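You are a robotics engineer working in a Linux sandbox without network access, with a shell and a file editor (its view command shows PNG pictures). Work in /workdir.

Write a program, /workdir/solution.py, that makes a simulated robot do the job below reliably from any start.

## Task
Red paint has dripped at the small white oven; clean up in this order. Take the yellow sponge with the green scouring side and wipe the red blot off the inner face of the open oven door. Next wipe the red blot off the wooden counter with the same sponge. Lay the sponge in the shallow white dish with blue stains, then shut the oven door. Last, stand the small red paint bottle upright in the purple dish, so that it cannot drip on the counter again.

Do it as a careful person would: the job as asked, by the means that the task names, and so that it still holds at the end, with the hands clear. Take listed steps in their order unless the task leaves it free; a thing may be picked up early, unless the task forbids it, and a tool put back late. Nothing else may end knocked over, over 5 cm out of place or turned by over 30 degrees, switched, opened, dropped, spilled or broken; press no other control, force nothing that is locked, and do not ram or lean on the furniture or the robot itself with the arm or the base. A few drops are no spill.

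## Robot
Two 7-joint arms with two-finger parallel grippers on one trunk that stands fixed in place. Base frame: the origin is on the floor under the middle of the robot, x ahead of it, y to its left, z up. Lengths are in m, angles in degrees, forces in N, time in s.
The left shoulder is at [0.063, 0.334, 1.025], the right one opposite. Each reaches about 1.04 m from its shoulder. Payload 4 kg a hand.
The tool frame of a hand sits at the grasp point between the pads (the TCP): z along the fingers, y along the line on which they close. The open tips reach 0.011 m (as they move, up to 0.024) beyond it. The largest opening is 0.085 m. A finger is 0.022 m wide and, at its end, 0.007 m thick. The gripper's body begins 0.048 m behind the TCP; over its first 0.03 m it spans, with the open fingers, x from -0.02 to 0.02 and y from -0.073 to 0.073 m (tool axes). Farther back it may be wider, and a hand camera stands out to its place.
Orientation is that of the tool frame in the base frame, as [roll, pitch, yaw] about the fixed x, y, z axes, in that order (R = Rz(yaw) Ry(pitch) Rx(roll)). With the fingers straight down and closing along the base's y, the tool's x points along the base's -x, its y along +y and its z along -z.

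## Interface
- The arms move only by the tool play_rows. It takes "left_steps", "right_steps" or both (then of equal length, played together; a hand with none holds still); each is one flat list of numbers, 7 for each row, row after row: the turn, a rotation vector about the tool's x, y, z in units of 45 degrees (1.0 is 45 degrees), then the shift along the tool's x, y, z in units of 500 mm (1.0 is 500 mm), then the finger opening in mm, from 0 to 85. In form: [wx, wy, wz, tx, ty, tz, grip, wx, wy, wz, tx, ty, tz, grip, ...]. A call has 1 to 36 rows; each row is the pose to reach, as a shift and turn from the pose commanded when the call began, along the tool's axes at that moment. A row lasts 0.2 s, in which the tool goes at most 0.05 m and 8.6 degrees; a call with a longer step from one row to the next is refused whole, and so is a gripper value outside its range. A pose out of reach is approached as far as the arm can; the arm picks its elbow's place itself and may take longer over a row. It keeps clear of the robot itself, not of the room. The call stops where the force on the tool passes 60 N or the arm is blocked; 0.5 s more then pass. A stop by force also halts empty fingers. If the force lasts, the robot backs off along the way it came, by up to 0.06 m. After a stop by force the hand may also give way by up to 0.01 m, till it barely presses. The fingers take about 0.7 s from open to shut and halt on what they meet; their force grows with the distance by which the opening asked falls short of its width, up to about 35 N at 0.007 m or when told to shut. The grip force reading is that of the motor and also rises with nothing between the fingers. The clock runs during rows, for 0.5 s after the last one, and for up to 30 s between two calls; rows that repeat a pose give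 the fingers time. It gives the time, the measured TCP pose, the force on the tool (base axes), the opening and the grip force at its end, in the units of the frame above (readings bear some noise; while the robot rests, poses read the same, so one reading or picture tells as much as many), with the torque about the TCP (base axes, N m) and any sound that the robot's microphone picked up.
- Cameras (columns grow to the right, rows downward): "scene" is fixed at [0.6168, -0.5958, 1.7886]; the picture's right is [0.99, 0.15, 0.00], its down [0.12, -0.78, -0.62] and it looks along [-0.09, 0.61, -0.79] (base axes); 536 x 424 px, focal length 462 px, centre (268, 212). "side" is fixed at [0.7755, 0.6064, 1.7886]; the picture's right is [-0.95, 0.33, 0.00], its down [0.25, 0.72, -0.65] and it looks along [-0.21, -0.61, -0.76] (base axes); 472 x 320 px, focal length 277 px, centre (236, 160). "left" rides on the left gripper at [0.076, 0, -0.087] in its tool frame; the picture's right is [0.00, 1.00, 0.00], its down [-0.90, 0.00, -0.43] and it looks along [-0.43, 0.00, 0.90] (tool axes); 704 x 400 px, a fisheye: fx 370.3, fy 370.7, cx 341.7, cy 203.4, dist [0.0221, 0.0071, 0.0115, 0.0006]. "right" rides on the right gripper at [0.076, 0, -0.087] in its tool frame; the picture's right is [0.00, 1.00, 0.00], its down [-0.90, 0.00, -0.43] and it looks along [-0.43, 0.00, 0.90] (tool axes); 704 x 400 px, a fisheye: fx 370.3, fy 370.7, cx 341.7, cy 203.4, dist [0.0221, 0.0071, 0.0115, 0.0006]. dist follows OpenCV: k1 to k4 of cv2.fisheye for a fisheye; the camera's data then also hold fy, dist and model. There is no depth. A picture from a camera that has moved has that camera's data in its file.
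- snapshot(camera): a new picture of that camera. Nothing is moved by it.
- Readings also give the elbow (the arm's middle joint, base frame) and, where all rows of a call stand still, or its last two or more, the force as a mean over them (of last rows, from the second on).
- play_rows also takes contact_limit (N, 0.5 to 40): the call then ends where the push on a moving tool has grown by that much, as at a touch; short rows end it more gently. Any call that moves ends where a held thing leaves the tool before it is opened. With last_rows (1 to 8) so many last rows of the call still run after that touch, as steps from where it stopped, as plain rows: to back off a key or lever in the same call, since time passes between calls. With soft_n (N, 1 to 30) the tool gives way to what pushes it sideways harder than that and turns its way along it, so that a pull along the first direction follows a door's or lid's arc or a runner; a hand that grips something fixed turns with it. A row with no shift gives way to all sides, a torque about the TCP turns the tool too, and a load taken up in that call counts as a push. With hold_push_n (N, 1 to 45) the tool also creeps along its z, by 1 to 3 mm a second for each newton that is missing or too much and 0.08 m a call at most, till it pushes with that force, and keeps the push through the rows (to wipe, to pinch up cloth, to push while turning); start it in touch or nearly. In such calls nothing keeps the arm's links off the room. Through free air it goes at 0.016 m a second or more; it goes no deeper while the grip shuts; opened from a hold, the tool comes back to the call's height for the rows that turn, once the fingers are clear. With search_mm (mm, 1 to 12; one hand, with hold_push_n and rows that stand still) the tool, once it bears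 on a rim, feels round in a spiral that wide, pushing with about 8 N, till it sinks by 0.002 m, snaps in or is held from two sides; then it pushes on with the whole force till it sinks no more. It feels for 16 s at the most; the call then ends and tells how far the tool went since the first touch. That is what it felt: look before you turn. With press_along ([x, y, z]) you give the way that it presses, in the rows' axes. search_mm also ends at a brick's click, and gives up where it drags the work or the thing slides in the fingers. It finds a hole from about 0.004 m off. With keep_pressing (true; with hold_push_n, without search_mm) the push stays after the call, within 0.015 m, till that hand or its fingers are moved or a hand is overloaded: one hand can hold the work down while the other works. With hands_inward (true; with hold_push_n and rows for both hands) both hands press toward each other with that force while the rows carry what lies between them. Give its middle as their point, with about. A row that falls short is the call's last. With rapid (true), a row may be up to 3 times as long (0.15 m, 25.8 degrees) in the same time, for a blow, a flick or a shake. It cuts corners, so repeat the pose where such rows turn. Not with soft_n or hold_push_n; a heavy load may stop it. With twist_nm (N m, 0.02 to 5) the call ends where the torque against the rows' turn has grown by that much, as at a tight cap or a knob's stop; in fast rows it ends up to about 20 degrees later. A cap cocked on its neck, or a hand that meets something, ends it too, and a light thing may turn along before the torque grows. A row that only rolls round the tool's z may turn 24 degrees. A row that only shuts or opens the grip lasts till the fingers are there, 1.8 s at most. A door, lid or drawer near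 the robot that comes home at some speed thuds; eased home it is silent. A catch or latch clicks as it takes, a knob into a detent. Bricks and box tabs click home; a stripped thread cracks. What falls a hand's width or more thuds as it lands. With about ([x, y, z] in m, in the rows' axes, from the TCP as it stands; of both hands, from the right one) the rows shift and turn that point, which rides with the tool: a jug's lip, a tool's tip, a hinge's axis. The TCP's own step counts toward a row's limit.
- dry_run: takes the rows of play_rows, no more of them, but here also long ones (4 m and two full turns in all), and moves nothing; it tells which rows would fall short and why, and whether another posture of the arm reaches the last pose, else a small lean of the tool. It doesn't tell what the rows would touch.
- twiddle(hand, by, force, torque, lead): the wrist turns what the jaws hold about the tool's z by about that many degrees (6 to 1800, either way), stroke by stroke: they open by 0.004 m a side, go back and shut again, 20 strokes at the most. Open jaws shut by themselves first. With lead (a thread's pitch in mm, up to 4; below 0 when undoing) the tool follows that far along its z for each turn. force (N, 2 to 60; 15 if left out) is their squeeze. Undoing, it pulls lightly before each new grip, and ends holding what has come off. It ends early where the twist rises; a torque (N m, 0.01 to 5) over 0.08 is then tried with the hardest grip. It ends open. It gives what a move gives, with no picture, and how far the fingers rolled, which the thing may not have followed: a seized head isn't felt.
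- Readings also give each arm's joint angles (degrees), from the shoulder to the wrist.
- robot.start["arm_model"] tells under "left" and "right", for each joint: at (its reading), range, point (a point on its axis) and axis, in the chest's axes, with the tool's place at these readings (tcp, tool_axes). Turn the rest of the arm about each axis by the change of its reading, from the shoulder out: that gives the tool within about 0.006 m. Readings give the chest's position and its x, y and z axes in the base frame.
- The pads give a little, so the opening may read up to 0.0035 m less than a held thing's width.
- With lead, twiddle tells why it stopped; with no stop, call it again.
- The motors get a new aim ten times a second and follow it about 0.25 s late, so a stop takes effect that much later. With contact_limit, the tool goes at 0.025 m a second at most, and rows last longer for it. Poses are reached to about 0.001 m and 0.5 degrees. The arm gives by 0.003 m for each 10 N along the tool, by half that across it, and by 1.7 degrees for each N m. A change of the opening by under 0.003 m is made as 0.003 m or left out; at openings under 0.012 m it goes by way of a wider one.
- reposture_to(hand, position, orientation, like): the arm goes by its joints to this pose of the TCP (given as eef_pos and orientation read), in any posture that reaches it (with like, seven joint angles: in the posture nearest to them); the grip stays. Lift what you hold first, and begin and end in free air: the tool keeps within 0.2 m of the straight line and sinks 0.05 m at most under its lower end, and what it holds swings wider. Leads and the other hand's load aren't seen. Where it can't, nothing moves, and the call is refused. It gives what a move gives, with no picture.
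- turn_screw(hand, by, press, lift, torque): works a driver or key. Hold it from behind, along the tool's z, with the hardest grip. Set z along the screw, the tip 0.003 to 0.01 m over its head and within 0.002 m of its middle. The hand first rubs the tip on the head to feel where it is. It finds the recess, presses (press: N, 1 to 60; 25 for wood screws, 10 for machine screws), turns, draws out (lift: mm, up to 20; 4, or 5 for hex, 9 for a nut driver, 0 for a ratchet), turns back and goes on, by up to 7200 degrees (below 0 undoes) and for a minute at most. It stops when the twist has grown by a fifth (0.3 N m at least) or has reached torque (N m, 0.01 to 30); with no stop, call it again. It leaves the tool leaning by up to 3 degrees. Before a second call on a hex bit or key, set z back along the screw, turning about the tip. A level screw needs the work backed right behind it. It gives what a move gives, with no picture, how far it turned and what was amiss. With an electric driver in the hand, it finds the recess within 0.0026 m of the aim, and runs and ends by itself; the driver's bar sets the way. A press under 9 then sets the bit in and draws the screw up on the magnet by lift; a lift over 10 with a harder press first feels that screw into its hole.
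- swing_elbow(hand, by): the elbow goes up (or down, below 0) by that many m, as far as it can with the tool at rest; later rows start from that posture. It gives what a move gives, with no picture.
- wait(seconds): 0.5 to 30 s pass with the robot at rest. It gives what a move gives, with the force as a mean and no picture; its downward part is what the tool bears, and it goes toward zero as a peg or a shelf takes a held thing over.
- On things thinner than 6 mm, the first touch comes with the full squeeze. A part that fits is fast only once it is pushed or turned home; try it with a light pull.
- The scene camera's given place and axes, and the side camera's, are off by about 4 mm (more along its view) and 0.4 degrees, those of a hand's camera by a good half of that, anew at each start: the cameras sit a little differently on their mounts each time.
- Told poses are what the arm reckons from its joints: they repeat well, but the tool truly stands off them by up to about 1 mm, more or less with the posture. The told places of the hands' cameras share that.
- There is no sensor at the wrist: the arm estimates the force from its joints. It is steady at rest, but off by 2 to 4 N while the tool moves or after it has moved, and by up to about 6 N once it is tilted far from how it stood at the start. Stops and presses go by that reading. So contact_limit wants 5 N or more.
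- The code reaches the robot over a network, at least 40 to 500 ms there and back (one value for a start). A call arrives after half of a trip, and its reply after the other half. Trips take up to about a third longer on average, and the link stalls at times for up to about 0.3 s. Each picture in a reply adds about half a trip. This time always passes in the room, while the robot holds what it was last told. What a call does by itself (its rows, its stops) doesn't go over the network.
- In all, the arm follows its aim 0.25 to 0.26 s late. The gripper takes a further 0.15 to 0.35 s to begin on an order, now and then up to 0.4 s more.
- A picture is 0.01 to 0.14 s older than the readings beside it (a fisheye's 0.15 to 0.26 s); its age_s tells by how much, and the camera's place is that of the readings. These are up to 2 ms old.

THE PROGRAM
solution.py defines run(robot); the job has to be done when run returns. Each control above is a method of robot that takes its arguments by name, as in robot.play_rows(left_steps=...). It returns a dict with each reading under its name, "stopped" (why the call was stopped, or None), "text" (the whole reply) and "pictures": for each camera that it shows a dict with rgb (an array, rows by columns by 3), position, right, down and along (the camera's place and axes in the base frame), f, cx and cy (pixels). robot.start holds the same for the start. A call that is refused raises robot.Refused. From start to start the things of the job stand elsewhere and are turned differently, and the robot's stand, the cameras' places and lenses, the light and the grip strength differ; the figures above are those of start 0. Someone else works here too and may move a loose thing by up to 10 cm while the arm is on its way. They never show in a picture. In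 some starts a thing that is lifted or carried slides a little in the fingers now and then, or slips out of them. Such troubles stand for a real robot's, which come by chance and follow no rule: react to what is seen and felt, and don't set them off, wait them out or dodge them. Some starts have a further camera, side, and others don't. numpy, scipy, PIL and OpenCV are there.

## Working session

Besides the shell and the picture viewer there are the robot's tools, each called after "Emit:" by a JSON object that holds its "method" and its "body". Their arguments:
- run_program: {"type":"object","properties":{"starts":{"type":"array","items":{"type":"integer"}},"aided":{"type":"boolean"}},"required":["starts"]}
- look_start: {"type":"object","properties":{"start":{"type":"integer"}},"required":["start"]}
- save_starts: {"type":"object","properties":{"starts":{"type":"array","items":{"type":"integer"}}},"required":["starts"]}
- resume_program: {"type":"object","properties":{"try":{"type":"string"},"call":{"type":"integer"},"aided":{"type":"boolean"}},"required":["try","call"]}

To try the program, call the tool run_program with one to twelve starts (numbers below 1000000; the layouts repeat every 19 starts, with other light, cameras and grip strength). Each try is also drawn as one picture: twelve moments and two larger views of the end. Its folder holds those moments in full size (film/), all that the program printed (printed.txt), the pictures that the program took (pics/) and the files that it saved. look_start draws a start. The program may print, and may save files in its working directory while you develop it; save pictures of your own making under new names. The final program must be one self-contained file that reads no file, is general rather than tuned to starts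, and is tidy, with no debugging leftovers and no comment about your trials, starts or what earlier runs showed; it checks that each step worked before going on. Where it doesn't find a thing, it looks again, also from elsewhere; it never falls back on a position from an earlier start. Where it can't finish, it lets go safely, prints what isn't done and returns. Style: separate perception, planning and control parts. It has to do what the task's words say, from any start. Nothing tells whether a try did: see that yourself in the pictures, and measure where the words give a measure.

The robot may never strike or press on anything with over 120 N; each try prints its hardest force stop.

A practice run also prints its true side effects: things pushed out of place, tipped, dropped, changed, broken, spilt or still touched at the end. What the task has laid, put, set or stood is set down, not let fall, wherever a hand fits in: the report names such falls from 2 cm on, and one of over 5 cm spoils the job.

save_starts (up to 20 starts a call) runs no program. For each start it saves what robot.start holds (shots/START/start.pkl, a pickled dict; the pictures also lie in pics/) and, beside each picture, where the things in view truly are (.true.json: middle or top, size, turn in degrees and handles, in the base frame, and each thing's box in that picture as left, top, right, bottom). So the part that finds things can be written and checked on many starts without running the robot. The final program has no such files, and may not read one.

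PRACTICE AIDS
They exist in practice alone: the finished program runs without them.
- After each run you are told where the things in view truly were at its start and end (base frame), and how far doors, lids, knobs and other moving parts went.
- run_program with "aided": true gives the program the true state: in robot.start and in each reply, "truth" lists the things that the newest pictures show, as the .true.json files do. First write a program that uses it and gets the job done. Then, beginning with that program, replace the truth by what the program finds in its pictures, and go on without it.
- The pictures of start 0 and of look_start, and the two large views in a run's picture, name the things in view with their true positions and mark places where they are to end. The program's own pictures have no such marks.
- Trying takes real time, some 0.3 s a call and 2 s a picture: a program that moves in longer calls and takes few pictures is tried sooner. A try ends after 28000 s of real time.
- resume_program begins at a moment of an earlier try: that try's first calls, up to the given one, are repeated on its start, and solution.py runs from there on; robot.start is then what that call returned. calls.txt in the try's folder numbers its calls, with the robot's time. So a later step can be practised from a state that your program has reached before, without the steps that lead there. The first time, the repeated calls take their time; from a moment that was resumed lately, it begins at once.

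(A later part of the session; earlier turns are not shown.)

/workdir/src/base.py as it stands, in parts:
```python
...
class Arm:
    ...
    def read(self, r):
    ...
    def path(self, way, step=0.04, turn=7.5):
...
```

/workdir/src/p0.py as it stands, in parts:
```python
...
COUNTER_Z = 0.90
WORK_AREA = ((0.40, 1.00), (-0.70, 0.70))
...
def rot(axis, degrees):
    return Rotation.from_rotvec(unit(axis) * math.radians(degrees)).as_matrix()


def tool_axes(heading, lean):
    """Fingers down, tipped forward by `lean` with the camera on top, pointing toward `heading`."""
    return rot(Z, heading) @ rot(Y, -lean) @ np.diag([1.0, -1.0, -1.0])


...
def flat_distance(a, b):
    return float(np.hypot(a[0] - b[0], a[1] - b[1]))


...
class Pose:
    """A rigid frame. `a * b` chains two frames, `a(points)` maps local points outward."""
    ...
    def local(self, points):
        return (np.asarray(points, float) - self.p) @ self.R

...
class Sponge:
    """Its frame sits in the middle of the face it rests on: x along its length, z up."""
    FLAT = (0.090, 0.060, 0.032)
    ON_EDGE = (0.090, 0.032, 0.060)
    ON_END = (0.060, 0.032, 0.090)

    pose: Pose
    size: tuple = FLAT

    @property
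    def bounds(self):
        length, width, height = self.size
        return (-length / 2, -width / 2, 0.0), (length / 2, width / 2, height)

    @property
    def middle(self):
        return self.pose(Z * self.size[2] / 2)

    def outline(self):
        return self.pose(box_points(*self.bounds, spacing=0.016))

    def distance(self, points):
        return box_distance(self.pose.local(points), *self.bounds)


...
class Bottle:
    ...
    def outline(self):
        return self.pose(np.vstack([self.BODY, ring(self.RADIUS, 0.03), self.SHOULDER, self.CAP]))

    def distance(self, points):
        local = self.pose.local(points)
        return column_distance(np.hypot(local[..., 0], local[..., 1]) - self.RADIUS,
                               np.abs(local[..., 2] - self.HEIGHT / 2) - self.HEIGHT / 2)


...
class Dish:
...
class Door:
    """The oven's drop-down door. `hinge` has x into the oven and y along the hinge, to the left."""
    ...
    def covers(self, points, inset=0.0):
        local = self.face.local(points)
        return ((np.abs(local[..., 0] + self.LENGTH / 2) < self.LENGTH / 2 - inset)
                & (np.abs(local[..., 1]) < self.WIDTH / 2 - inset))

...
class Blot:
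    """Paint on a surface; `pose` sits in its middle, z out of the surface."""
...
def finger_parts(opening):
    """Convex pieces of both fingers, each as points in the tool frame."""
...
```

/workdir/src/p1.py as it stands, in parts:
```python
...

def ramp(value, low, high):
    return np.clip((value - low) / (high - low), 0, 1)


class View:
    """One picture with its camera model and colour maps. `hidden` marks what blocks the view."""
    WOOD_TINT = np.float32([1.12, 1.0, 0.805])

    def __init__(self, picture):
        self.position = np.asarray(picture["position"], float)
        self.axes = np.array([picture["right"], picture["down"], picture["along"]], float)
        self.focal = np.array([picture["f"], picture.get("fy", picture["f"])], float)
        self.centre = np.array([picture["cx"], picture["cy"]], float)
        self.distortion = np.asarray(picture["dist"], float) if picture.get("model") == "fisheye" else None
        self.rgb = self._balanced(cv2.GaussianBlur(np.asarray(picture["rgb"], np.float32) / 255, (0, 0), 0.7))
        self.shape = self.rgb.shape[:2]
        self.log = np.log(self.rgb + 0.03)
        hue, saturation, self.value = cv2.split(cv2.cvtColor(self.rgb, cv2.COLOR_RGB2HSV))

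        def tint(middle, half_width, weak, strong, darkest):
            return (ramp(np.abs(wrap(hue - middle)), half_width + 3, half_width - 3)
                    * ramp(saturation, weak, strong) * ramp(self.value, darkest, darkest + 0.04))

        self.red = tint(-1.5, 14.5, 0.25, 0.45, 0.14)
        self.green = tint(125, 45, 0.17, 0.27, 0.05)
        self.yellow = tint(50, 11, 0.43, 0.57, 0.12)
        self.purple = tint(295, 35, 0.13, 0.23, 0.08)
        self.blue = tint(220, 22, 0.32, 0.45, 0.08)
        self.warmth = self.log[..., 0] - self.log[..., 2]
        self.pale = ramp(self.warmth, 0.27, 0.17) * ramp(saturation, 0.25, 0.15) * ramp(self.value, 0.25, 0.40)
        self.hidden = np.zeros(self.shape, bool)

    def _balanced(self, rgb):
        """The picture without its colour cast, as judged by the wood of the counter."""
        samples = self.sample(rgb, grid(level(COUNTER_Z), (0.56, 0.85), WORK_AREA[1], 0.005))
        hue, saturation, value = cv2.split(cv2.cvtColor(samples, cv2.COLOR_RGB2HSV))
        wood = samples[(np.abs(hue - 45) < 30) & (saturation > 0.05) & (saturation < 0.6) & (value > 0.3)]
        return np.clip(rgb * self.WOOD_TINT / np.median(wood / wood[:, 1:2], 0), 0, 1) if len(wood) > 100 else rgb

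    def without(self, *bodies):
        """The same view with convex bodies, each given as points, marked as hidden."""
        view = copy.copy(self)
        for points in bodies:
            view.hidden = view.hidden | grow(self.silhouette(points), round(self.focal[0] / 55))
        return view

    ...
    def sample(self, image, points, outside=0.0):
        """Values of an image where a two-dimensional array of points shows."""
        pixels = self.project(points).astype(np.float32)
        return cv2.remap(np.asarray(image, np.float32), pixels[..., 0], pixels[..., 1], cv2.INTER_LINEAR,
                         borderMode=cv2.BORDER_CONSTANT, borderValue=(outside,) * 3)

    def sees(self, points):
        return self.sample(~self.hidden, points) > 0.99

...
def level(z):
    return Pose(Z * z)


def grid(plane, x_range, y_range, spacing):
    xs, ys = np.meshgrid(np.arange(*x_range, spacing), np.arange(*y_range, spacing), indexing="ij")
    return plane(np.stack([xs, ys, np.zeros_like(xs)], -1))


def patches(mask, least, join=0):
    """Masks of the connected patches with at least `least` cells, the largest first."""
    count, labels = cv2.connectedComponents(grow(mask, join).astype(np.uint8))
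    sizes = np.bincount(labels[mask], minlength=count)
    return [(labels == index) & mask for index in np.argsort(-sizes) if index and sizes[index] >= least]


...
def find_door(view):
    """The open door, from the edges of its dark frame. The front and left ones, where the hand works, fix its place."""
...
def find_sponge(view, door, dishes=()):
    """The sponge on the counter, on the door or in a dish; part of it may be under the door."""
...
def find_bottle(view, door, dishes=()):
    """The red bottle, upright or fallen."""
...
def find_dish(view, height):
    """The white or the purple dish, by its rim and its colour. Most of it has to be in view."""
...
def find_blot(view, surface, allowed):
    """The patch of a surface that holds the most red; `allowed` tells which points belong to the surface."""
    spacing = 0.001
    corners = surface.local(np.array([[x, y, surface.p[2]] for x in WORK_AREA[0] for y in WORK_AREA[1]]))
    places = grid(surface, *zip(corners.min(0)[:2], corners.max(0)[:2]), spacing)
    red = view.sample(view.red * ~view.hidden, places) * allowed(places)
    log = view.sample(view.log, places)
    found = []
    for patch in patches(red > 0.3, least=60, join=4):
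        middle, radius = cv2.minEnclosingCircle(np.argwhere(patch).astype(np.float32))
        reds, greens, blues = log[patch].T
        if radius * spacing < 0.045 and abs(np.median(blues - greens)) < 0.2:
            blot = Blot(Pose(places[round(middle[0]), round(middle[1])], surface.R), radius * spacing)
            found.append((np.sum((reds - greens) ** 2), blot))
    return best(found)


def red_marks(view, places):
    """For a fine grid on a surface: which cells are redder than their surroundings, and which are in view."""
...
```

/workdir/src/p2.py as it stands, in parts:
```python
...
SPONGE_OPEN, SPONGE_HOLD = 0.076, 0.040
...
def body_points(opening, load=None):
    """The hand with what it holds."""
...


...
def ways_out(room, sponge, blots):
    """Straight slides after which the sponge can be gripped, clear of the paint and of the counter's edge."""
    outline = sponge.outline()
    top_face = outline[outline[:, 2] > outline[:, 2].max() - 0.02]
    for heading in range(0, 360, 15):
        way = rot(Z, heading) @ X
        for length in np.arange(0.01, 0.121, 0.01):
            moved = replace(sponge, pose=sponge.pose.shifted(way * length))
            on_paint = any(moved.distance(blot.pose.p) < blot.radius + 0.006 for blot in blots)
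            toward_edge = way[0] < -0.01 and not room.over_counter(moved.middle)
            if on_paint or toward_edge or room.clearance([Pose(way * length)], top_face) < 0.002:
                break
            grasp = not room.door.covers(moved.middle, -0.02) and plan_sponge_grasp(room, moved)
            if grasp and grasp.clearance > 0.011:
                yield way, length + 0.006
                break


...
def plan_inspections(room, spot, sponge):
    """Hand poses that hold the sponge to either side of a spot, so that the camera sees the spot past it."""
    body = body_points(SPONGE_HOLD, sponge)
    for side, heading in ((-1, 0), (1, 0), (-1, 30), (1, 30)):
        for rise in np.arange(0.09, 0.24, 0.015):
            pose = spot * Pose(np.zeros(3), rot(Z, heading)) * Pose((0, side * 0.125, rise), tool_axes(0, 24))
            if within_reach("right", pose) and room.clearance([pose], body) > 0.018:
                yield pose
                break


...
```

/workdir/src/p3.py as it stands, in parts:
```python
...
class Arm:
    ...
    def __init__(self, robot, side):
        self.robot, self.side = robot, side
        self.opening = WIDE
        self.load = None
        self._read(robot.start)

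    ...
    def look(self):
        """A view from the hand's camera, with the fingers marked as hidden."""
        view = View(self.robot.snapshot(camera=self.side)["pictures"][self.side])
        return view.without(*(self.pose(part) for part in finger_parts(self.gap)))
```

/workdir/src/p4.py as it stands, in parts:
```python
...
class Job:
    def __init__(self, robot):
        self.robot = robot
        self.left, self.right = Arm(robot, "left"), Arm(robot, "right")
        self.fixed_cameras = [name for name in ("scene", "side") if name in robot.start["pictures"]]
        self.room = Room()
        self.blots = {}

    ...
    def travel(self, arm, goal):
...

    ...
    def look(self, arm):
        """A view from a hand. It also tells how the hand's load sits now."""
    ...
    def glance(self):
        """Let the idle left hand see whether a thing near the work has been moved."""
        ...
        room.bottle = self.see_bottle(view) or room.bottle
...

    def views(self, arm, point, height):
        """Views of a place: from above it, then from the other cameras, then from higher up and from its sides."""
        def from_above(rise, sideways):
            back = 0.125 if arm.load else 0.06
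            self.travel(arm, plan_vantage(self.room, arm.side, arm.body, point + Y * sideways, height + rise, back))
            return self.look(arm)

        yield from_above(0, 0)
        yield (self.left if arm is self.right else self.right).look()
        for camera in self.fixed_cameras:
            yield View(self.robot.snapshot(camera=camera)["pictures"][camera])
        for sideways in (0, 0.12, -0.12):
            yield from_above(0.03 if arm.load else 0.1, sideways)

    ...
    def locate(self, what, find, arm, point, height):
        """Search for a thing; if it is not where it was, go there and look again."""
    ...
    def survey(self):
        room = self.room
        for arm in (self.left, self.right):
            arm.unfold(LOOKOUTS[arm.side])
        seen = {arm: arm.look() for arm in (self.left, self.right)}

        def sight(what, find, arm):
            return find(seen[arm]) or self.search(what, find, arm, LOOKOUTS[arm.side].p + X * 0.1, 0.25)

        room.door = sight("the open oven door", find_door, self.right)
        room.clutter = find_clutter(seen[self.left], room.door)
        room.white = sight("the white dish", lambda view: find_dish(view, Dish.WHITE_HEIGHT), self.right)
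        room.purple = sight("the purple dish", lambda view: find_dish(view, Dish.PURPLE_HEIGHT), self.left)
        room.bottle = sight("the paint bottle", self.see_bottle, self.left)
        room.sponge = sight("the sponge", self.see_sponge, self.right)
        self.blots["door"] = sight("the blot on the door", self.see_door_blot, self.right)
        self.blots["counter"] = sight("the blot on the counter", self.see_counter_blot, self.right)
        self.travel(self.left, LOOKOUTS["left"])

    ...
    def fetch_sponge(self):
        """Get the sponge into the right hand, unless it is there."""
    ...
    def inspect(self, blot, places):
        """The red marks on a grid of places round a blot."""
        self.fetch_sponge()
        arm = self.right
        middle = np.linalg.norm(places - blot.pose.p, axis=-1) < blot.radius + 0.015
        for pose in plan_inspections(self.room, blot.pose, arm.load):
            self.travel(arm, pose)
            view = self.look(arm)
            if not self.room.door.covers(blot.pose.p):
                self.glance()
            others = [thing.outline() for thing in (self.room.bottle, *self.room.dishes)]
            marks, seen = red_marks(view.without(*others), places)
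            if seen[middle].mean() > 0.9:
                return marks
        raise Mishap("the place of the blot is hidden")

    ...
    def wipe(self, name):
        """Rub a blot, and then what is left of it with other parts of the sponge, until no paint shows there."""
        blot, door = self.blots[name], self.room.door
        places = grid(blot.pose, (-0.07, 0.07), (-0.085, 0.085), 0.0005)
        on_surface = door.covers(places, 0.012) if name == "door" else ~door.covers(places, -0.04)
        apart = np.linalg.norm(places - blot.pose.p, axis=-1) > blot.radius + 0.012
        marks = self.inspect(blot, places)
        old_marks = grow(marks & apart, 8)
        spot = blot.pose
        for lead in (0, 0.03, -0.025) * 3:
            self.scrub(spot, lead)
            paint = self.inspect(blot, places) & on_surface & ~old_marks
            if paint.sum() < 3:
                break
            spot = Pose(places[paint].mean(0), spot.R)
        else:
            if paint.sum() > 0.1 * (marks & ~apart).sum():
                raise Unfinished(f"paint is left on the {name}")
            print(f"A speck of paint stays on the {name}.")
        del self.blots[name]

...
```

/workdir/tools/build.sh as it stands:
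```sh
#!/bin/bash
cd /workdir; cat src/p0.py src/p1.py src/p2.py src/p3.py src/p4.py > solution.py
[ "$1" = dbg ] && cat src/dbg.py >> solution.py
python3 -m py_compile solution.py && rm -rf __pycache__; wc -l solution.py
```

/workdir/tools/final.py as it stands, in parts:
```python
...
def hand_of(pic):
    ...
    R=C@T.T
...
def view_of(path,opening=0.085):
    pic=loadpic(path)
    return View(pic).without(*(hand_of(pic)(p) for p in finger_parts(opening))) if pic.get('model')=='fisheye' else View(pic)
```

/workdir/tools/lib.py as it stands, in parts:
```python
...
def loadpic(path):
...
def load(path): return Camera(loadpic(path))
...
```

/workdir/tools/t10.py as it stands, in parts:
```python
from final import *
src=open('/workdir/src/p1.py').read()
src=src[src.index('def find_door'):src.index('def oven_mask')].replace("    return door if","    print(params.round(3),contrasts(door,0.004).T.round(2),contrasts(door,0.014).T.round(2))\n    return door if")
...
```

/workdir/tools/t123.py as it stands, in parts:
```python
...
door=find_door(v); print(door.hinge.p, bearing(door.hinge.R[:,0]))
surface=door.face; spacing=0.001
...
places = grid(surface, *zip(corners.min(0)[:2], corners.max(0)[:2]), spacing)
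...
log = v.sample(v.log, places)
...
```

```bash
cd /workdir; mkdir -p old; cp -r src old/src_028; python3 - <<'E'
def sub(p,a,b):
    s=open(p).read(); assert s.count(a)==1,(p,a,s.count(a)); open(p,'w').write(s.replace(a,b))
sub('src/p0.py','''    pose: Pose
    radius: float

''','''    pose: Pose
    radius: float

    @property
    def middle(self):
        return self.pose.p

''')
sub('src/p1.py','''    """The patch of a surface that holds the most red; `allowed` tells which points belong to the surface."""
''','''    """The patch of a surface that holds the most red; `allowed` tells which points belong to the surface.

    Paint has a deep red core, which reflections in the door's glass lack.
    """
''')
sub('src/p1.py','''    log = view.sample(view.log, places)
    found = []
    for patch in patches(red > 0.3, least=60, join=4):
        middle, radius = cv2.minEnclosingCircle(np.argwhere(patch).astype(np.float32))
        reds, greens, blues = log[patch].T
        if radius * spacing < 0.045 and abs(np.median(blues - greens)) < 0.2:
            blot = Blot(Pose(places[round(middle[0]), round(middle[1])], surface.R), radius * spacing)
            found.append((np.sum((reds - greens) ** 2), blot))
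''','''    depth = view.sample(view.log[..., 0] - view.log[..., 1], places)
    found = []
    for patch in patches(red > 0.3, least=200, join=4):
        middle, radius = cv2.minEnclosingCircle(np.argwhere(patch).astype(np.float32))
        if radius * spacing < 0.045 and np.percentile(depth[patch], 90) > 0.75:
            blot = Blot(Pose(places[round(middle[0]), round(middle[1])], surface.R), radius * spacing)
            found.append((np.sum(depth[patch] ** 2), blot))
''')
sub('src/p2.py','''    """Hand poses that hold the sponge to either side of a spot, so that the camera sees the spot past it."""
    body = body_points(SPONGE_HOLD, sponge)
    for side, heading in ((-1, 0), (1, 0), (-1, 30), (1, 30)):
        for rise in np.arange(0.09, 0.24, 0.015):
            pose = spot * Pose(np.zeros(3), rot(Z, heading)) * Pose((0, side * 0.125, rise), tool_axes(0, 24))
''','''    """Hand poses that hold the sponge to a side of a spot, so that the camera sees the spot past it."""
    body = body_points(SPONGE_HOLD, sponge)
    for aside, heading in ((-0.125, 0), (-0.19, 0), (0.125, 0), (-0.125, 30), (0.125, 30)):
        for rise in np.arange(0.09, 0.24, 0.015):
            pose = spot * Pose(np.zeros(3), rot(Z, heading)) * Pose((0, aside, rise), tool_axes(0, 24))
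''')
sub('src/p4.py','''        self.blots["door"] = sight("the blot on the door", self.see_door_blot, self.right)
        self.blots["counter"] = sight("the blot on the counter", self.see_counter_blot, self.right)
''','''        for name, find in (("door", self.see_door_blot), ("counter", self.see_counter_blot)):
            what = f"the blot on the {name}"
            self.blots[name] = self.locate(what, find, self.right, sight(what, find, self.right).middle, 0.22)
''')
sub('src/p4.py','''        """The red marks on a grid of places round a blot."""
        self.fetch_sponge()
        arm = self.right
        middle = np.linalg.norm(places - blot.pose.p, axis=-1) < blot.radius + 0.015
        for pose in plan_inspections(self.room, blot.pose, arm.load):
            self.travel(arm, pose)
            view = self.look(arm)
            if not self.room.door.covers(blot.pose.p):
                self.glance()
            others = [thing.outline() for thing in (self.room.bottle, *self.room.dishes)]
            marks, seen = red_marks(view.without(*others), places)
            if seen[middle].mean() > 0.9:
                return marks
''','''        """The red marks on a grid of places round a blot. It takes two views or more, as the hand hides a part."""
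        self.fetch_sponge()
        arm, sightings = self.right, []
        middle = np.linalg.norm(places - blot.middle, axis=-1) < blot.radius + 0.015
        for pose in plan_inspections(self.room, blot.pose, arm.load):
            self.travel(arm, pose)
            view = self.look(arm)
            if not self.room.door.covers(blot.middle):
                self.glance()
            others = [thing.outline() for thing in (self.room.bottle, *self.room.dishes)]
            sightings.append(red_marks(view.without(*others), places))
            marks, seen = np.any(sightings, axis=0)
            if len(sightings) > 1 and seen[middle].mean() > 0.9:
                return marks
''')
sub('src/p4.py','''(-0.07, 0.07), (-0.085, 0.085), 0.0005)''','''(-0.075, 0.075), (-0.10, 0.10), 0.0005)''')
sub('src/p4.py','''np.linalg.norm(places - blot.pose.p, axis=-1) > blot.radius + 0.012''','''np.linalg.norm(places - blot.middle, axis=-1) > blot.radius + 0.012''')
sub('src/p2.py','moved.distance(blot.pose.p)','moved.distance(blot.middle)')
E
cat src/dbg.py; ls shots/0 shots/0/pics; cat tools/lib.py | head -40
```

```text
# ---- development logging ----
import pickle, time
LOG = {"t": 0, "n": 0}
def _fmt(x):
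    if isinstance(x, (Sponge, Bottle)):
        R = x.pose.R
        return "%s(%s yaw %.0f up %s%s)" % (type(x).__name__, x.pose.p.round(3).tolist(), bearing(R[:, 0] if abs(R[2, 2]) > 0.5 else R[:, 2]), R[:, 2].round(2).tolist(), " h%.0f" % (x.size[2] * 1000) if isinstance(x, Sponge) else "")
    if isinstance(x, Dish): return "Dish(%s %.3f)" % (x.centre[:2].round(3).tolist(), x.height)
    if isinstance(x, Door): return "Door(%s %.1f)" % (x.hinge.p[:2].round(3).tolist(), bearing(x.hinge.R[:, 0]))
    if isinstance(x, Blot): return "Blot(%s %.3f)" % (x.pose.p.round(3).tolist(), x.radius)
    if isinstance(x, Pose): return "Pose(%s h%.0f l%.0f)" % (x.p.round(3).tolist(), bearing(x.R[:, 1]) + 90, math.degrees(math.acos(-x.R[2, 2])))
    if isinstance(x, Grasp): return "Grasp(%s slide %.3f clear %.3f)" % (_fmt(x.hand), np.linalg.norm(x.slide), x.clearance)
    if isinstance(x, np.ndarray): return str(x.round(3).tolist())
    if isinstance(x, tuple): return " ".join(map(_fmt, x))
    if isinstance(x, list): return _fmt(x[0]) + ".." + _fmt(x[min(5, len(x) - 1)])
    return str(x)
_file = open("log.txt", "w") if __name__ != "final" else None
def _log(*a):
    print("#%d t%.1f" % (LOG["n"], LOG["t"]), *a, file=_file, flush=True)
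def _wrap(name, fmt=_fmt):
    f = globals()[name]
    depth = [0]
    def g(*a, **k):
        t0 = time.process_time()
        LOG["depth"] = LOG.get("depth", 0) + 1
        try:
            r = f(*a, **k)
        finally:
            LOG["depth"] -= 1
        if LOG["depth"] == 0:
            _log(name, fmt(r) if fmt.__code__.co_argcount == 1 else fmt(r, a), "cpu %.1f" % (time.process_time() - t0))
        return r
    globals()[name] = g
for _n in "find_door find_sponge find_bottle find_dish find_blot plan_sponge_grasp plan_drag plan_strokes plan_setting plan_aside plan_bottle_grasp".split():
    _wrap(_n)
_wrap("red_marks", lambda r: "marks %d seen %.2f" % (r[0].sum(), r[1].mean()))
_wrap("refit_held", lambda r, a: "SAME" if r is a[2] else "SLID")
_wrap("still_there")
_LAST = {}
def _truth(r):
    job = LOG.get("job")
    for t in r.get("truth", []):
        n, c = t["name"], np.array(t["centre"])
        if not any(w in n for w in ("sponge", "dish", "bottle", "barrel")) or c[1] > 0.6: continue
        arm = job and (job.right if "sponge" in n else job.left if "paint bottle" in n else None)
        if arm and arm.load:
            _log("HELD", n[-6:], "true-believed(tool mm)", ((c - arm.held.middle) @ arm.pose.R * 1000).round().tolist(), {k: v for k, v in t.items() if k in ("centre", "tilt", "top_z")})
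        elif n in _LAST and np.linalg.norm(c - _LAST[n]) > 0.006 and "door" not in n:
            _log("MOVED", n, _LAST[n].tolist(), {k: v for k, v in t.items() if k in ("centre", "tilt", "top_z")})
        _LAST[n] = c
_init = Job.__init__
def _init2(self, robot):
    _init(self, robot); LOG["job"] = self; _truth(robot.start)
Job.__init__ = _init2
class _Spy:
    def __init__(self, robot): self._r = robot
    def __getattr__(self, name):
        v = getattr(self._r, name)
        if name in ("start", "Refused"): return v
        def call(**k):
            r = v(**k); LOG["n"] += 1; LOG["t"] = r.get("t", LOG["t"])
            if name == "snapshot":
                _truth(r)
                return r
            side = k.get("hand") or ("left" if "left_steps" in k else "right")
            notes = [l for l in r["text"].split("\n") if not l.startswith(("left_", "right_", "chest", "t:")) and "joints allow" not in l]
            _log("  ", side[0], name[:4], len(k.get(side + "_steps", [])) // 7, {a: b for a, b in k.items() if a in ("contact_limit", "hold_push_n")} or "", r[side + "_eef_pos"], "F", r[side + "_contact_force"], "gap", r[side + "_finger_gap"], r[side + "_gripper_force"], "q", [round(q) for q in r[side + "_joint angles"]], *[n[:170] for n in notes])
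            return r
        return call
_run = run
def run(robot):
    _run(_Spy(robot))
shots/0:
pics
start.pkl

shots/0/pics:
000_left.json
000_left.png
000_left.true.json
000_right.json
000_right.png
000_right.true.json
000_scene.json
000_scene.png
000_scene.true.json
000_side.json
000_side.png
000_side.true.json
import sys,json,glob,pickle
sys.path.insert(0,'/workdir/src'); sys.path.insert(0,'/workdir/tools')
from base import *
from montage import montage
def loadpic(path):
    d=json.load(open(path[:-4]+'.json')); d['rgb']=cv2.imread(path)[...,::-1].copy(); return d
def load(path): return Camera(loadpic(path))
def ortho(cam,z,xr,yr,res=0.001,normal=None,point=None):
    xs=np.arange(xr[1],xr[0],-res); ys=np.arange(yr[1],yr[0],-res)
    P=np.zeros((len(xs),len(ys),3)); P[...,0]=xs[:,None]; P[...,1]=ys[None]; P[...,2]=z(P) if callable(z) else z
    uv=cam.project(P).astype(np.float32)
    return cv2.remap(cam.rgb,uv[...,0],uv[...,1],cv2.INTER_LINEAR)
def tri(obs):
    A=np.zeros((3,3));b=np.zeros(3)
    for cam,px in obs:
        d=cam.rays(np.array(px,float)); M=np.eye(3)-np.outer(d,d); A+=M;b+=M@cam.pos
    p=np.linalg.solve(A,b)
    return p.round(4),[round(float(np.linalg.norm(cam.project(p)-px)),1) for cam,px in obs]
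def truth(s):
    th={}
    for f in sorted(glob.glob(f'/workdir/shots/{s}/pics/*.true.json')):
        for t in json.load(open(f))['things']: th[t['name']]=t
    return th
def save(name,rgb): cv2.imwrite('/workdir/view/'+name+'.png',np.ascontiguousarray(rgb[...,::-1]))
```

```bash
cd /workdir/tools; cat > stress.py <<'E'
from final import *
from multiprocessing import Pool
ds={}
for d in sorted(glob.glob('../runs/*_start*')):
    fs=sorted(glob.glob(d+'/pics/*_right.png')); ls=sorted(glob.glob(d+'/pics/*_left.png'))
    if len(fs)>2 and len(ls)>1:
        p=loadpic(fs[1]); q=loadpic(ls[1])
        if abs(p['position'][1]+0.18)<0.02 and p['position'][2]>1.3 and abs(q['position'][1]-0.34)<0.02: ds[int(d.split('start')[-1])]=(fs[1],ls[1])
def wood(pic):
    v=View(pic); s=v.sample(pic['rgb'].astype(np.float32)/255, grid(level(COUNTER_Z),(0.56,0.85),WORK_AREA[1],0.005))
    h,sa,va=cv2.split(cv2.cvtColor(s,cv2.COLOR_RGB2HSV)); w=s[(np.abs(h-45)<30)&(sa>0.05)&(sa<0.6)&(va>0.3)]
    return np.r_[np.median(w/w[:,1:2],0)[[0,2]],np.median(w[:,1]),len(w)]
def mk(pic):
    return View(pic).without(*(hand_of(pic)(p) for p in finger_parts(0.085)))
def recast(pic,rng):
    w=wood(pic); t=rng.uniform(-1,1)
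    r=1.2*np.exp(0.17*t+rng.uniform(-0.04,0.04)); b=0.75*np.exp(-0.2*t+rng.uniform(-0.05,0.05))
    g=rng.uniform(0.42,0.78)/w[2]
    im=pic['rgb'].astype(np.float32)*np.float32([r/w[0],1,b/w[1]])*g
    im=cv2.GaussianBlur(im,(0,0),rng.uniform(0.2,0.8))+rng.normal(0,rng.uniform(0,3),im.shape)
    return dict(pic,rgb=np.clip(im,0,255).astype(np.uint8)),(round(r,2),round(b,2),round(g*w[2],2))
def one(job):
    s,k=job; rng=np.random.default_rng(s*100+k)
    T={}
    for f in sorted(glob.glob(f'/workdir/shots/{s%19}/pics/*.true.json')):
        for t in json.load(open(f))['things']:
            c=np.array(t['centre'])
            if c[1]<0.6: T[t['name']]=c
    pr,pl=loadpic(ds[s][0]),loadpic(ds[s][1]); tag=''
    if k: (pr,a),(pl,b)=recast(pr,rng),recast(pl,rng); tag=f'{a}{b}'
    r,l=mk(pr),mk(pl); out=[]
    def chk(name,thing,true,tol):
        if thing is None: out.append(name+':miss')
        elif flat_distance(thing,true)>tol: out.append(f'{name}:WRONG{flat_distance(thing,true):.3f}')
    h=T['clay oven door']+(0.12,0,0)
    door=find_door(r); chk('door',door and door.hinge.p,h,0.009)
    door=door or Door(Pose((h[0],h[1],0.922)))
    w=find_dish(r,Dish.WHITE_HEIGHT); chk('white',w and w.centre,T['mixing dish'],0.008)
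    p=find_dish(l,Dish.PURPLE_HEIGHT); chk('purple',p and p.centre,T['bead sorting dish'],0.008)
    dishes=[d for d in (w,p) if d]
    b=find_bottle(l,door,dishes); chk('bottle',b and b.middle,T['separated paint bottle'],0.01)
    if b and not b.upright: out.append('bottle:WRONG-fallen')
    sp=find_sponge(r,door,dishes); chk('sponge',sp and sp.middle,T['sponge'],0.012)
    bl=find_blot(r,door.face,lambda q: door.covers(q,0.012)); chk('doorblot',bl and bl.middle,h+(-0.158,0,0),0.015)
    def on_counter(points):
        x, y, _ = np.moveaxis(door.hinge.local(points), -1, 0)
        return (x > -Door.LENGTH - 0.02) & (x < 0.03) & (y > Door.WIDTH / 2)
    if b and p:
        bl=find_blot(r.without(b.outline(),p.outline()),level(COUNTER_Z),on_counter); chk('ctrblot',bl and bl.middle,h+(-0.177,0.34,0),0.015)
    return s,k,tag,out
if __name__=='__main__':
    np.set_printoptions(suppress=True,precision=2)
    W=np.array([wood(loadpic(f)) for v in ds.values() for f in v]); print(len(ds),'wood r/g b/g g n: min',W.min(0),'med',np.median(W,0),'max',W.max(0))
    ks=list(map(int,sys.argv[1:]))
    with Pool(2) as p:
        n=0
        for s,k,tag,out in p.imap(one,[(s,k) for k in ks for s in ds]):
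            n+=1
            if out: print(s,k,tag,*out,flush=True)
    print(n,'cases')
E
export OMP_NUM_THREADS=1 OPENBLAS_NUM_THREADS=1; time timeout 560 python3 stress.py 0 1 2
```

```text
56 wood r/g b/g g n: min [   1.03    0.69    0.46 5121.  ] med [   1.11    0.82    0.62 7100.5 ] max [   1.47    0.88    0.81 9149.  ]
62 0  purple:WRONG0.008
62 1 (np.float64(1.19), np.float64(0.75), np.float32(0.73))(np.float64(1.3), np.float64(0.74), np.float32(0.44)) purple:WRONG0.008
62 2 (np.float64(1.44), np.float64(0.64), np.float32(0.55))(np.float64(1.13), np.float64(0.84), np.float32(0.74)) purple:WRONG0.008
168 cases
real	3m23.388s
user	6m24.261s
sys	0m11.425s
```

```bash
cd /workdir/tools; sed -i 's/r=1.2\*np.exp(0.17\*t+rng.uniform(-0.04,0.04)); b=0.75\*np.exp(-0.2\*t+rng.uniform(-0.05,0.05))/t=np.sign(t)*(0.7+0.3*abs(t)); r=1.22*np.exp(0.27*t+rng.uniform(-0.04,0.04)); b=0.75*np.exp(-0.28*t+rng.uniform(-0.05,0.05))/; s/g=rng.uniform(0.42,0.78)/g=rng.uniform(0.35,0.85)/; s/(round(r,2),round(b,2),round(g\*w\[2\],2))/"(%.2f %.2f %.2f)"%(r,b,g*w[2])/' stress.py; export OMP_NUM_THREADS=1 OPENBLAS_NUM_THREADS=1; time timeout 560 python3 stress.py 3 4; cd ..; tools/build.sh dbg
```

```text
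56 wood r/g b/g g n: min [   1.03    0.69    0.46 5121.  ] med [   1.11    0.82    0.62 7100.5 ] max [   1.47    0.88    0.81 9149.  ]
39 3 (1.51 0.59 0.47)(0.92 0.96 0.43) purple:miss bottle:miss
41 3 (1.53 0.57 0.56)(1.62 0.56 0.74) white:miss
44 3 (1.53 0.59 0.56)(1.48 0.57 0.81) white:miss bottle:miss
45 3 (0.95 0.99 0.66)(1.58 0.60 0.84) bottle:WRONG0.138 bottle:WRONG-fallen
46 3 (0.97 0.97 0.56)(1.61 0.57 0.45) bottle:miss
48 3 (1.54 0.58 0.39)(0.91 1.01 0.83) purple:miss bottle:WRONG0.396 bottle:WRONG-fallen
50 3 (0.96 0.93 0.49)(1.58 0.55 0.75) bottle:miss
62 3 (1.02 0.96 0.75)(1.54 0.59 0.84) purple:WRONG0.008
2 3 (1.52 0.56 0.47)(0.93 0.97 0.43) white:miss
3 3 (0.96 0.99 0.49)(0.93 0.96 0.37) bottle:WRONG0.033 bottle:WRONG-fallen
8 3 (1.49 0.61 0.70)(0.90 1.02 0.74) purple:miss bottle:WRONG0.411 bottle:WRONG-fallen
82 3 (0.97 1.01 0.46)(1.45 0.62 0.69) bottle:WRONG0.425 ctrblot:WRONG0.127
83 3 (0.97 1.02 0.75)(0.92 1.00 0.82) purple:miss bottle:miss
84 3 (1.64 0.59 0.78)(1.57 0.60 0.83) bottle:miss doorblot:miss
88 3 (1.58 0.60 0.84)(0.95 0.95 0.55) doorblot:miss
94 3 (1.53 0.62 0.64)(1.55 0.57 0.47) bottle:miss
116 3 (1.51 0.55 0.43)(0.98 0.98 0.64) white:miss
117 3 (1.54 0.60 0.48)(1.49 0.60 0.74) white:miss
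118 3 (1.59 0.58 0.64)(0.93 0.95 0.45) bottle:WRONG0.132 bottle:WRONG-fallen ctrblot:WRONG0.149
120 3 (0.96 0.97 0.42)(1.57 0.58 0.58) bottle:miss
123 3 (1.56 0.58 0.37)(1.00 0.95 0.38) white:miss
38 4 (0.99 0.92 0.66)(1.58 0.59 0.38) bottle:miss
46 4 (1.49 0.59 0.47)(0.94 0.97 0.43) bottle:WRONG0.064 bottle:WRONG-fallen
47 4 (0.98 0.97 0.69)(1.62 0.59 0.35) bottle:miss
51 4 (1.04 0.93 0.72)(1.51 0.59 0.76) bottle:miss
52 4 (1.55 0.55 0.41)(1.51 0.60 0.38) white:miss bottle:miss
53 4 (0.97 0.98 0.63)(1.60 0.61 0.38) bottle:miss
56 4 (1.55 0.59 0.58)(1.55 0.62 0.80) bottle:miss
62 4 (1.57 0.58 0.75)(0.95 0.97 0.41) purple:WRONG0.008
1 4 (1.58 0.57 0.41)(1.53 0.57 0.82) bottle:miss
0 4 (1.58 0.60 0.39)(1.59 0.60 0.76) bottle:WRONG-fallen
6 4 (0.93 0.91 0.47)(1.54 0.56 0.39) bottle:miss
9 4 (0.99 0.94 0.46)(1.65 0.58 0.48) bottle:miss
77 4 (1.45 0.60 0.37)(0.99 0.90 0.35) bottle:miss
78 4 (1.59 0.59 0.77)(1.54 0.58 0.49) bottle:miss
82 4 (0.99 0.92 0.39)(1.55 0.57 0.51) bottle:miss
83 4 (1.57 0.56 0.35)(1.44 0.63 0.59) white:miss
88 4 (1.61 0.56 0.78)(0.93 1.01 0.44) bottle:miss doorblot:miss
90 4 (1.47 0.58 0.79)(0.93 0.95 0.76) purple:miss bottle:WRONG0.469 bottle:WRONG-fallen
112 cases
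1552 solution.py
real	2m18.695s
user	4m21.319s
sys	0m7.002s
```

```bash
cd /workdir/tools; cat > cast.py <<'E'
from stress import *
np.set_printoptions(suppress=True,precision=2,linewidth=200)
def patchwood(pic,box):
    v=View(pic); P=grid(level(COUNTER_Z),*box,0.004)
    ok=v.sees(P); 
    if ok.mean()<0.5: return None
    s=v.sample(pic['rgb'].astype(np.float32)/255,P)[ok]
    return np.r_[np.median(s/s[:,1:2],0)[[0,2]],np.median(s[:,1])]
R=np.array([np.r_[s,wood(loadpic(f[0]))[:3],wood(loadpic(f[1]))[:3]] for s,f in ds.items()])
R=R[np.argsort(R[:,1])]; print(R[:5]); print(R[-12:])
for s in (117,122,123):
    print(s)
    for f in sorted(glob.glob(f'../runs/028_start{s}/pics/*.png')):
        try: print('  ',os.path.basename(f),wood(loadpic(f)))
        except Exception as e: print(f,e)
E
python3 cast.py 2>&1 | head -120
```

```text
[[ 88.     1.03   0.84   0.64   1.1    0.81   0.67]
 [ 52.     1.06   0.85   0.53   1.06   0.84   0.78]
 [116.     1.06   0.87   0.6    1.06   0.85   0.68]
 [121.     1.07   0.82   0.66   1.11   0.8    0.65]
 [ 62.     1.08   0.82   0.57   1.1    0.8    0.53]]
[[  7.     1.13   0.82   0.53   1.15   0.8    0.57]
 [ 45.     1.13   0.83   0.58   1.14   0.82   0.69]
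 [ 51.     1.13   0.82   0.58   1.16   0.8    0.6 ]
 [119.     1.14   0.84   0.59   1.1    0.82   0.78]
 [ 39.     1.14   0.81   0.61   1.14   0.82   0.7 ]
 [ 77.     1.14   0.82   0.48   1.17   0.8    0.63]
 [ 60.     1.14   0.81   0.55   1.18   0.78   0.58]
 [ 55.     1.15   0.79   0.46   1.19   0.8    0.59]
 [ 54.     1.16   0.79   0.63   1.13   0.82   0.66]
 [ 10.     1.16   0.8    0.67   1.19   0.77   0.73]
 [ 59.     1.17   0.78   0.48   1.23   0.76   0.65]
 [123.     1.47   0.69   0.53   1.15   0.78   0.68]]
117
   000_left.png [   1.09    0.81    0.68 6435.  ]
   000_right.png [   1.11    0.83    0.72 7764.  ]
   000_scene.png [   1.14    0.76    0.59 7239.  ]
   000_side.png [   1.12    0.79    0.61 7362.  ]
   005_left.png [   1.09    0.81    0.76 7451.  ]
   006_right.png [   1.12    0.81    0.51 6262.  ]
   010_right.png [   1.12    0.81    0.59 2599.  ]
   018_right.png [   1.12    0.8     0.65 3197.  ]
   021_right.png [   1.12    0.8     0.53 1990.  ]
   027_right.png [   1.12    0.8     0.54 1717.  ]
   030_right.png [   1.21    0.82    0.34 1460.  ]
   044_right.png [   1.15    0.84    0.36 1843.  ]
   058_right.png [   1.15    0.83    0.36 1989.  ]
   060_right.png [   1.12    0.8     0.55 1880.  ]
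   061_left.png [   1.09    0.8     0.63 7604.  ]
   073_right.png [   1.12    0.8     0.59 1913.  ]
   074_left.png [   1.09    0.81    0.68 7749.  ]
   077_right.png [   1.13    0.8     0.4  1055.  ]
   084_right.png [   1.13    0.79    0.47 2657.  ]
   085_right.png [   1.13    0.79    0.54 2746.  ]
   093_right.png [   1.15    0.77    0.53 9949.  ]
   096_left.png [   1.09    0.81    0.61 4804.  ]
   098_left.png [   1.09    0.8     0.68 4218.  ]
   103_left.png [   1.09    0.8     0.65 3149.  ]
   106_left.png [   1.11    0.79    0.6  3907.  ]
   112_left.png [   1.1     0.79    0.6  5990.  ]
   113_left.png [   1.1     0.79    0.58 5866.  ]
122
   000_left.png [   1.16    0.8     0.77 8596.  ]
   000_right.png [   1.06    0.84    0.83 6318.  ]
   000_scene.png [   1.13    0.78    0.63 7090.  ]
   000_side.png [   1.12    0.79    0.59 6487.  ]
   005_left.png [   1.17    0.79    0.77 9071.  ]
   006_right.png [   1.1     0.82    0.61 6405.  ]
   010_right.png [   1.1     0.82    0.6  2028.  ]
   020_right.png [   1.1     0.82    0.66 2748.  ]
   022_right.png [   1.1     0.81    0.62 1728.  ]
   028_right.png [   1.1     0.81    0.61 1506.  ]
   031_right.png [   1.17    0.75    0.39 1225.  ]
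   045_right.png [   1.17    0.76    0.39 1379.  ]
   047_right.png [   1.1     0.82    0.64 1991.  ]
   048_left.png [   1.18    0.79    0.72 9289.  ]
   063_right.png [   1.1     0.82    0.68 1998.  ]
   064_left.png [   1.17    0.79    0.72 9307.  ]
   075_right.png [   1.1     0.82    0.65 1972.  ]
   076_left.png [   1.18    0.79    0.7  9266.  ]
   079_right.png [   1.11    0.8     0.59 1300.  ]
   086_right.png [   1.11    0.81    0.67 2939.  ]
   087_right.png [   1.11    0.81    0.65 2930.  ]
   095_right.png [    1.13     0.79     0.63 10247.  ]
   098_left.png [   1.18    0.78    0.66 5273.  ]
   100_left.png [   1.18    0.79    0.7  3541.  ]
   105_left.png [   1.18    0.79    0.69 2936.  ]
   108_left.png [   1.18    0.77    0.59 4634.  ]
   114_left.png [   1.19    0.77    0.58 7124.  ]
   115_left.png [   1.19    0.77    0.56 7055.  ]
123
   000_left.png [   1.15    0.79    0.67 7569.  ]
   000_right.png [   1.36    0.73    0.7  7591.  ]
   000_scene.png [   1.11    0.81    0.72 7859.  ]
   000_side.png [   1.13    0.78    0.56 6943.  ]
   005_left.png [   1.15    0.78    0.68 8465.  ]
   006_right.png [   1.47    0.69    0.53 6246.  ]
   010_right.png [   1.48    0.7     0.51 2350.  ]
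   018_right.png [   1.48    0.69    0.51 2924.  ]
   020_right.png [   1.49    0.69    0.46 2055.  ]
   026_right.png [   1.49    0.69    0.49 1898.  ]
   030_right.png [  1.47   0.77   0.32 813.  ]
   044_right.png [  1.47   0.78   0.34 809.  ]
   047_right.png [   1.48    0.69    0.51 2277.  ]
   048_left.png [   1.16    0.78    0.63 8482.  ]
   062_right.png [   1.48    0.69    0.52 2425.  ]
   063_left.png [   1.16    0.78    0.54 8229.  ]
   065_right.png [   1.52    0.66    0.44 1531.  ]
   072_right.png [   1.5     0.67    0.52 3396.  ]
   073_right.png [   1.49    0.68    0.55 3742.  ]
   082_right.png [   1.5     0.68    0.52 7711.  ]
   085_left.png [   1.16    0.76    0.6  5523.  ]
   087_left.png [   1.16    0.76    0.59 3871.  ]
   093_left.png [   1.16    0.77    0.6  3265.  ]
   095_left.png [   1.16    0.77    0.51 4544.  ]
   102_left.png [   1.16    0.76    0.55 6761.  ]
   103_left.png [   1.16    0.77    0.57 6865.  ]
```

```bash
cd /workdir/tools; cat > cast2.py <<'E'
from stress import *
np.set_printoptions(suppress=True,precision=3,linewidth=200)
out={}
for s,f in ds.items():
    for g in sorted(glob.glob(os.path.dirname(f[0])+'/000_*.png')):
        pic=loadpic(g); v=View(pic); P=grid(level(COUNTER_Z),(0.56,0.72),(-0.1,0.5),0.005)
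        sm=v.sample(pic['rgb'].astype(np.float32)/255,P)[v.sees(P)]
        m=np.median(sm/(sm[:,1:2]+1e-3),0)[[0,2]]
        out.setdefault(g.split('_')[-1],[]).append(np.r_[m/wood(pic)[:2],len(sm)])
for k,v in out.items(): v=np.array(v); print(k,len(v),v.min(0),np.median(v,0),v.max(0))
E
python3 cast2.py
```

```text
left.png 56 [   0.975    0.973 3840.   ] [   1.005    0.996 3840.   ] [   1.021    1.044 3840.   ]
right.png 56 [   0.946    0.979 3840.   ] [   1.004    1.013 3840.   ] [   1.043    1.073 3840.   ]
scene.png 56 [   0.982    0.955 2426.   ] [   1.       1.002 3840.   ] [   1.023    1.021 3840.   ]
side.png 56 [   0.994    0.971 2404.   ] [   1.       1.001 3840.   ] [   1.032    1.016 3840.   ]
```

```bash
cd /workdir; python3 - <<'E'
def sub(p,a,b):
    s=open(p).read(); assert s.count(a)==1,(p,a,s.count(a)); open(p,'w').write(s.replace(a,b))
sub('src/p1.py','''

def ramp(value, low, high):
    return np.clip((value - low) / (high - low), 0, 1)

''','''
WOOD_TINT = np.float32([1.12, 1.0, 0.805])
NEUTRAL = np.ones(3, np.float32)


def ramp(value, low, high):
    return np.clip((value - low) / (high - low), 0, 1)


def wood_gains(colours):
    """The gains for red, green and blue that give these samples the tint of the counter's wood."""
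    return WOOD_TINT / np.median(colours / (colours[:, 1:2] + 1e-4), 0) if len(colours) > 100 else NEUTRAL


class Camera:
    """One of the robot's cameras. Its colour cast is judged by its first picture, in which the counter lies open."""

    def __init__(self, robot, name):
        self.robot, self.name = robot, name
        picture = robot.start["pictures"][name]
        view, strip = View(picture), grid(level(COUNTER_Z), (0.56, 0.72), (-0.1, 0.5), 0.005)
        self.gains = wood_gains(view.sample(picture["rgb"], strip)[view.sees(strip)])

    def look(self):
        return View(self.robot.snapshot(camera=self.name)["pictures"][self.name], self.gains)

''')
sub('src/p1.py','''    WOOD_TINT = np.float32([1.12, 1.0, 0.805])

    def __init__(self, picture):
''','''
    def __init__(self, picture, gains=NEUTRAL):
''')
sub('src/p1.py','''        self.rgb = self._balanced(cv2.GaussianBlur(np.asarray(picture["rgb"], np.float32) / 255, (0, 0), 0.7))
''','''        self.rgb = self._balanced(cv2.GaussianBlur(np.asarray(picture["rgb"], np.float32) / 255, (0, 0), 0.7), gains)
''')
sub('src/p1.py','''    def _balanced(self, rgb):
        """The picture without its colour cast, as judged by the wood of the counter."""
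        samples = self.sample(rgb, grid(level(COUNTER_Z), (0.56, 0.85), WORK_AREA[1], 0.005))
        hue, saturation, value = cv2.split(cv2.cvtColor(samples, cv2.COLOR_RGB2HSV))
        wood = samples[(np.abs(hue - 45) < 30) & (saturation > 0.05) & (saturation < 0.6) & (value > 0.3)]
        return np.clip(rgb * self.WOOD_TINT / np.median(wood / wood[:, 1:2], 0), 0, 1) if len(wood) > 100 else rgb
''','''    def _balanced(self, rgb, gains):
        """The picture without its colour cast; the wood in view refines the gains. Highlights stay white."""
        samples = self.sample(rgb, grid(level(COUNTER_Z), (0.56, 0.85), WORK_AREA[1], 0.005)) * gains
        hue, saturation, value = cv2.split(cv2.cvtColor(samples, cv2.COLOR_RGB2HSV))
        wood = (np.abs(hue - 45) < 30) & (saturation > 0.05) & (saturation < 0.6) & (value > 0.3)
        gains = gains * wood_gains(samples[wood])
        return np.minimum(rgb * gains, gains.min())
''')
sub('src/p3.py','''        self.robot, self.side = robot, side
''','''        self.robot, self.side = robot, side
        self.camera = Camera(robot, side)
''')
sub('src/p3.py','''        view = View(self.robot.snapshot(camera=self.side)["pictures"][self.side])
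        return view.without(*(self.pose(part) for part in finger_parts(self.gap)))
''','''        return self.camera.look().without(*(self.pose(part) for part in finger_parts(self.gap)))
''')
sub('src/p4.py','''[name for name in ("scene", "side") if name in robot.start["pictures"]]''','''[Camera(robot, name) for name in ("scene", "side") if name in robot.start["pictures"]]''')
sub('src/p4.py','''            yield View(self.robot.snapshot(camera=camera)["pictures"][camera])
''','''            yield camera.look()
''')
# tools
sub('tools/final.py','''    return View(pic).without(*(hand_of(pic)(p) for p in finger_parts(opening))) if pic.get('model')=='fisheye' else View(pic)''','''    g=gains_of(loadpic(os.path.dirname(path)+'/000_'+path.split('_')[-1]))
    return View(pic,g).without(*(hand_of(pic)(p) for p in finger_parts(opening))) if pic.get('model')=='fisheye' else View(pic,g)
def gains_of(pic):
    class R: start={'pictures':{'c':pic}}
    return Camera(R,'c').gains''')
s=open('tools/stress.py').read()
a=s.index('def mk(pic)'); b=s.index('def one(job)')
s=s[:a]+'''def mk(path,k,rng):
    pic,first=loadpic(path),loadpic(os.path.dirname(path)+'/000_'+path.split('_')[-1]); tag=''
    if k:
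        w=wood(pic); t=rng.uniform(-1,1); t=np.sign(t)*(0.5+0.5*abs(t))
        r=1.16*np.exp(0.33*t+rng.uniform(-0.1,0.1)); b=0.78*np.exp(-0.3*t+rng.uniform(-0.1,0.1))
        g=rng.uniform(0.38,0.8)/w[2]; blur=rng.uniform(0.2,0.8); noise=rng.uniform(0,3)
        def f(p):
            im=p['rgb'].astype(np.float32)*np.float32([r/w[0],1,b/w[1]])*g
            im=cv2.GaussianBlur(im,(0,0),blur)+rng.normal(0,noise,im.shape)
            return dict(p,rgb=np.clip(im,0,255).astype(np.uint8))
        pic,first=f(pic),f(first); tag="(%.2f %.2f %.2f)"%(r,b,g*w[2])
    return View(pic,gains_of(first)).without(*(hand_of(pic)(p) for p in finger_parts(0.085))),tag
'''+s[b:]
a=s.index("    pr,pl=loadpic"); b=s.index("    def chk")
s=s[:a]+"    (r,a),(l,b)=mk(ds[s][0],k,rng),mk(ds[s][1],k,rng); tag=a+b; out=[]\n"+s[b:]
open('tools/stress.py','w').write(s)
E
cd tools; export OMP_NUM_THREADS=1 OPENBLAS_NUM_THREADS=1; time timeout 570 python3 stress.py 0 3 4 5
```

```text
56 wood r/g b/g g n: min [   1.03    0.69    0.46 5121.  ] med [   1.11    0.82    0.62 7100.5 ] max [   1.47    0.88    0.81 9149.  ]
62 0  purple:WRONG0.008
49 3 (0.84 1.02 0.78)(1.50 0.68 0.63) white:miss
62 3 (1.02 1.00 0.72)(0.85 0.91 0.73) purple:WRONG0.008
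63 3 (1.61 0.56 0.78)(1.44 0.69 0.53) white:miss
88 3 (1.60 0.64 0.79)(1.49 0.62 0.79) bottle:miss doorblot:WRONG0.023
62 4 (1.57 0.59 0.72)(1.51 0.66 0.47) purple:WRONG0.008
88 4 (1.65 0.55 0.74)(1.42 0.65 0.42) doorblot:miss
43 5 (1.59 0.57 0.76)(1.60 0.56 0.76) doorblot:miss
62 5 (1.73 0.57 0.72)(1.35 0.62 0.74) purple:WRONG0.008 sponge:miss doorblot:miss
5 5 (1.60 0.55 0.80)(1.00 0.86 0.43) sponge:miss doorblot:miss
120 5 (0.94 1.00 0.79)(0.98 0.89 0.45) white:miss
224 cases
real	4m43.106s
user	8m58.267s
sys	0m14.777s
```

```bash
cd /workdir; tools/build.sh dbg; awk 'length>120{print FILENAME": "FNR": "$0}' src/p*.py
```

```text
1573 solution.py
```

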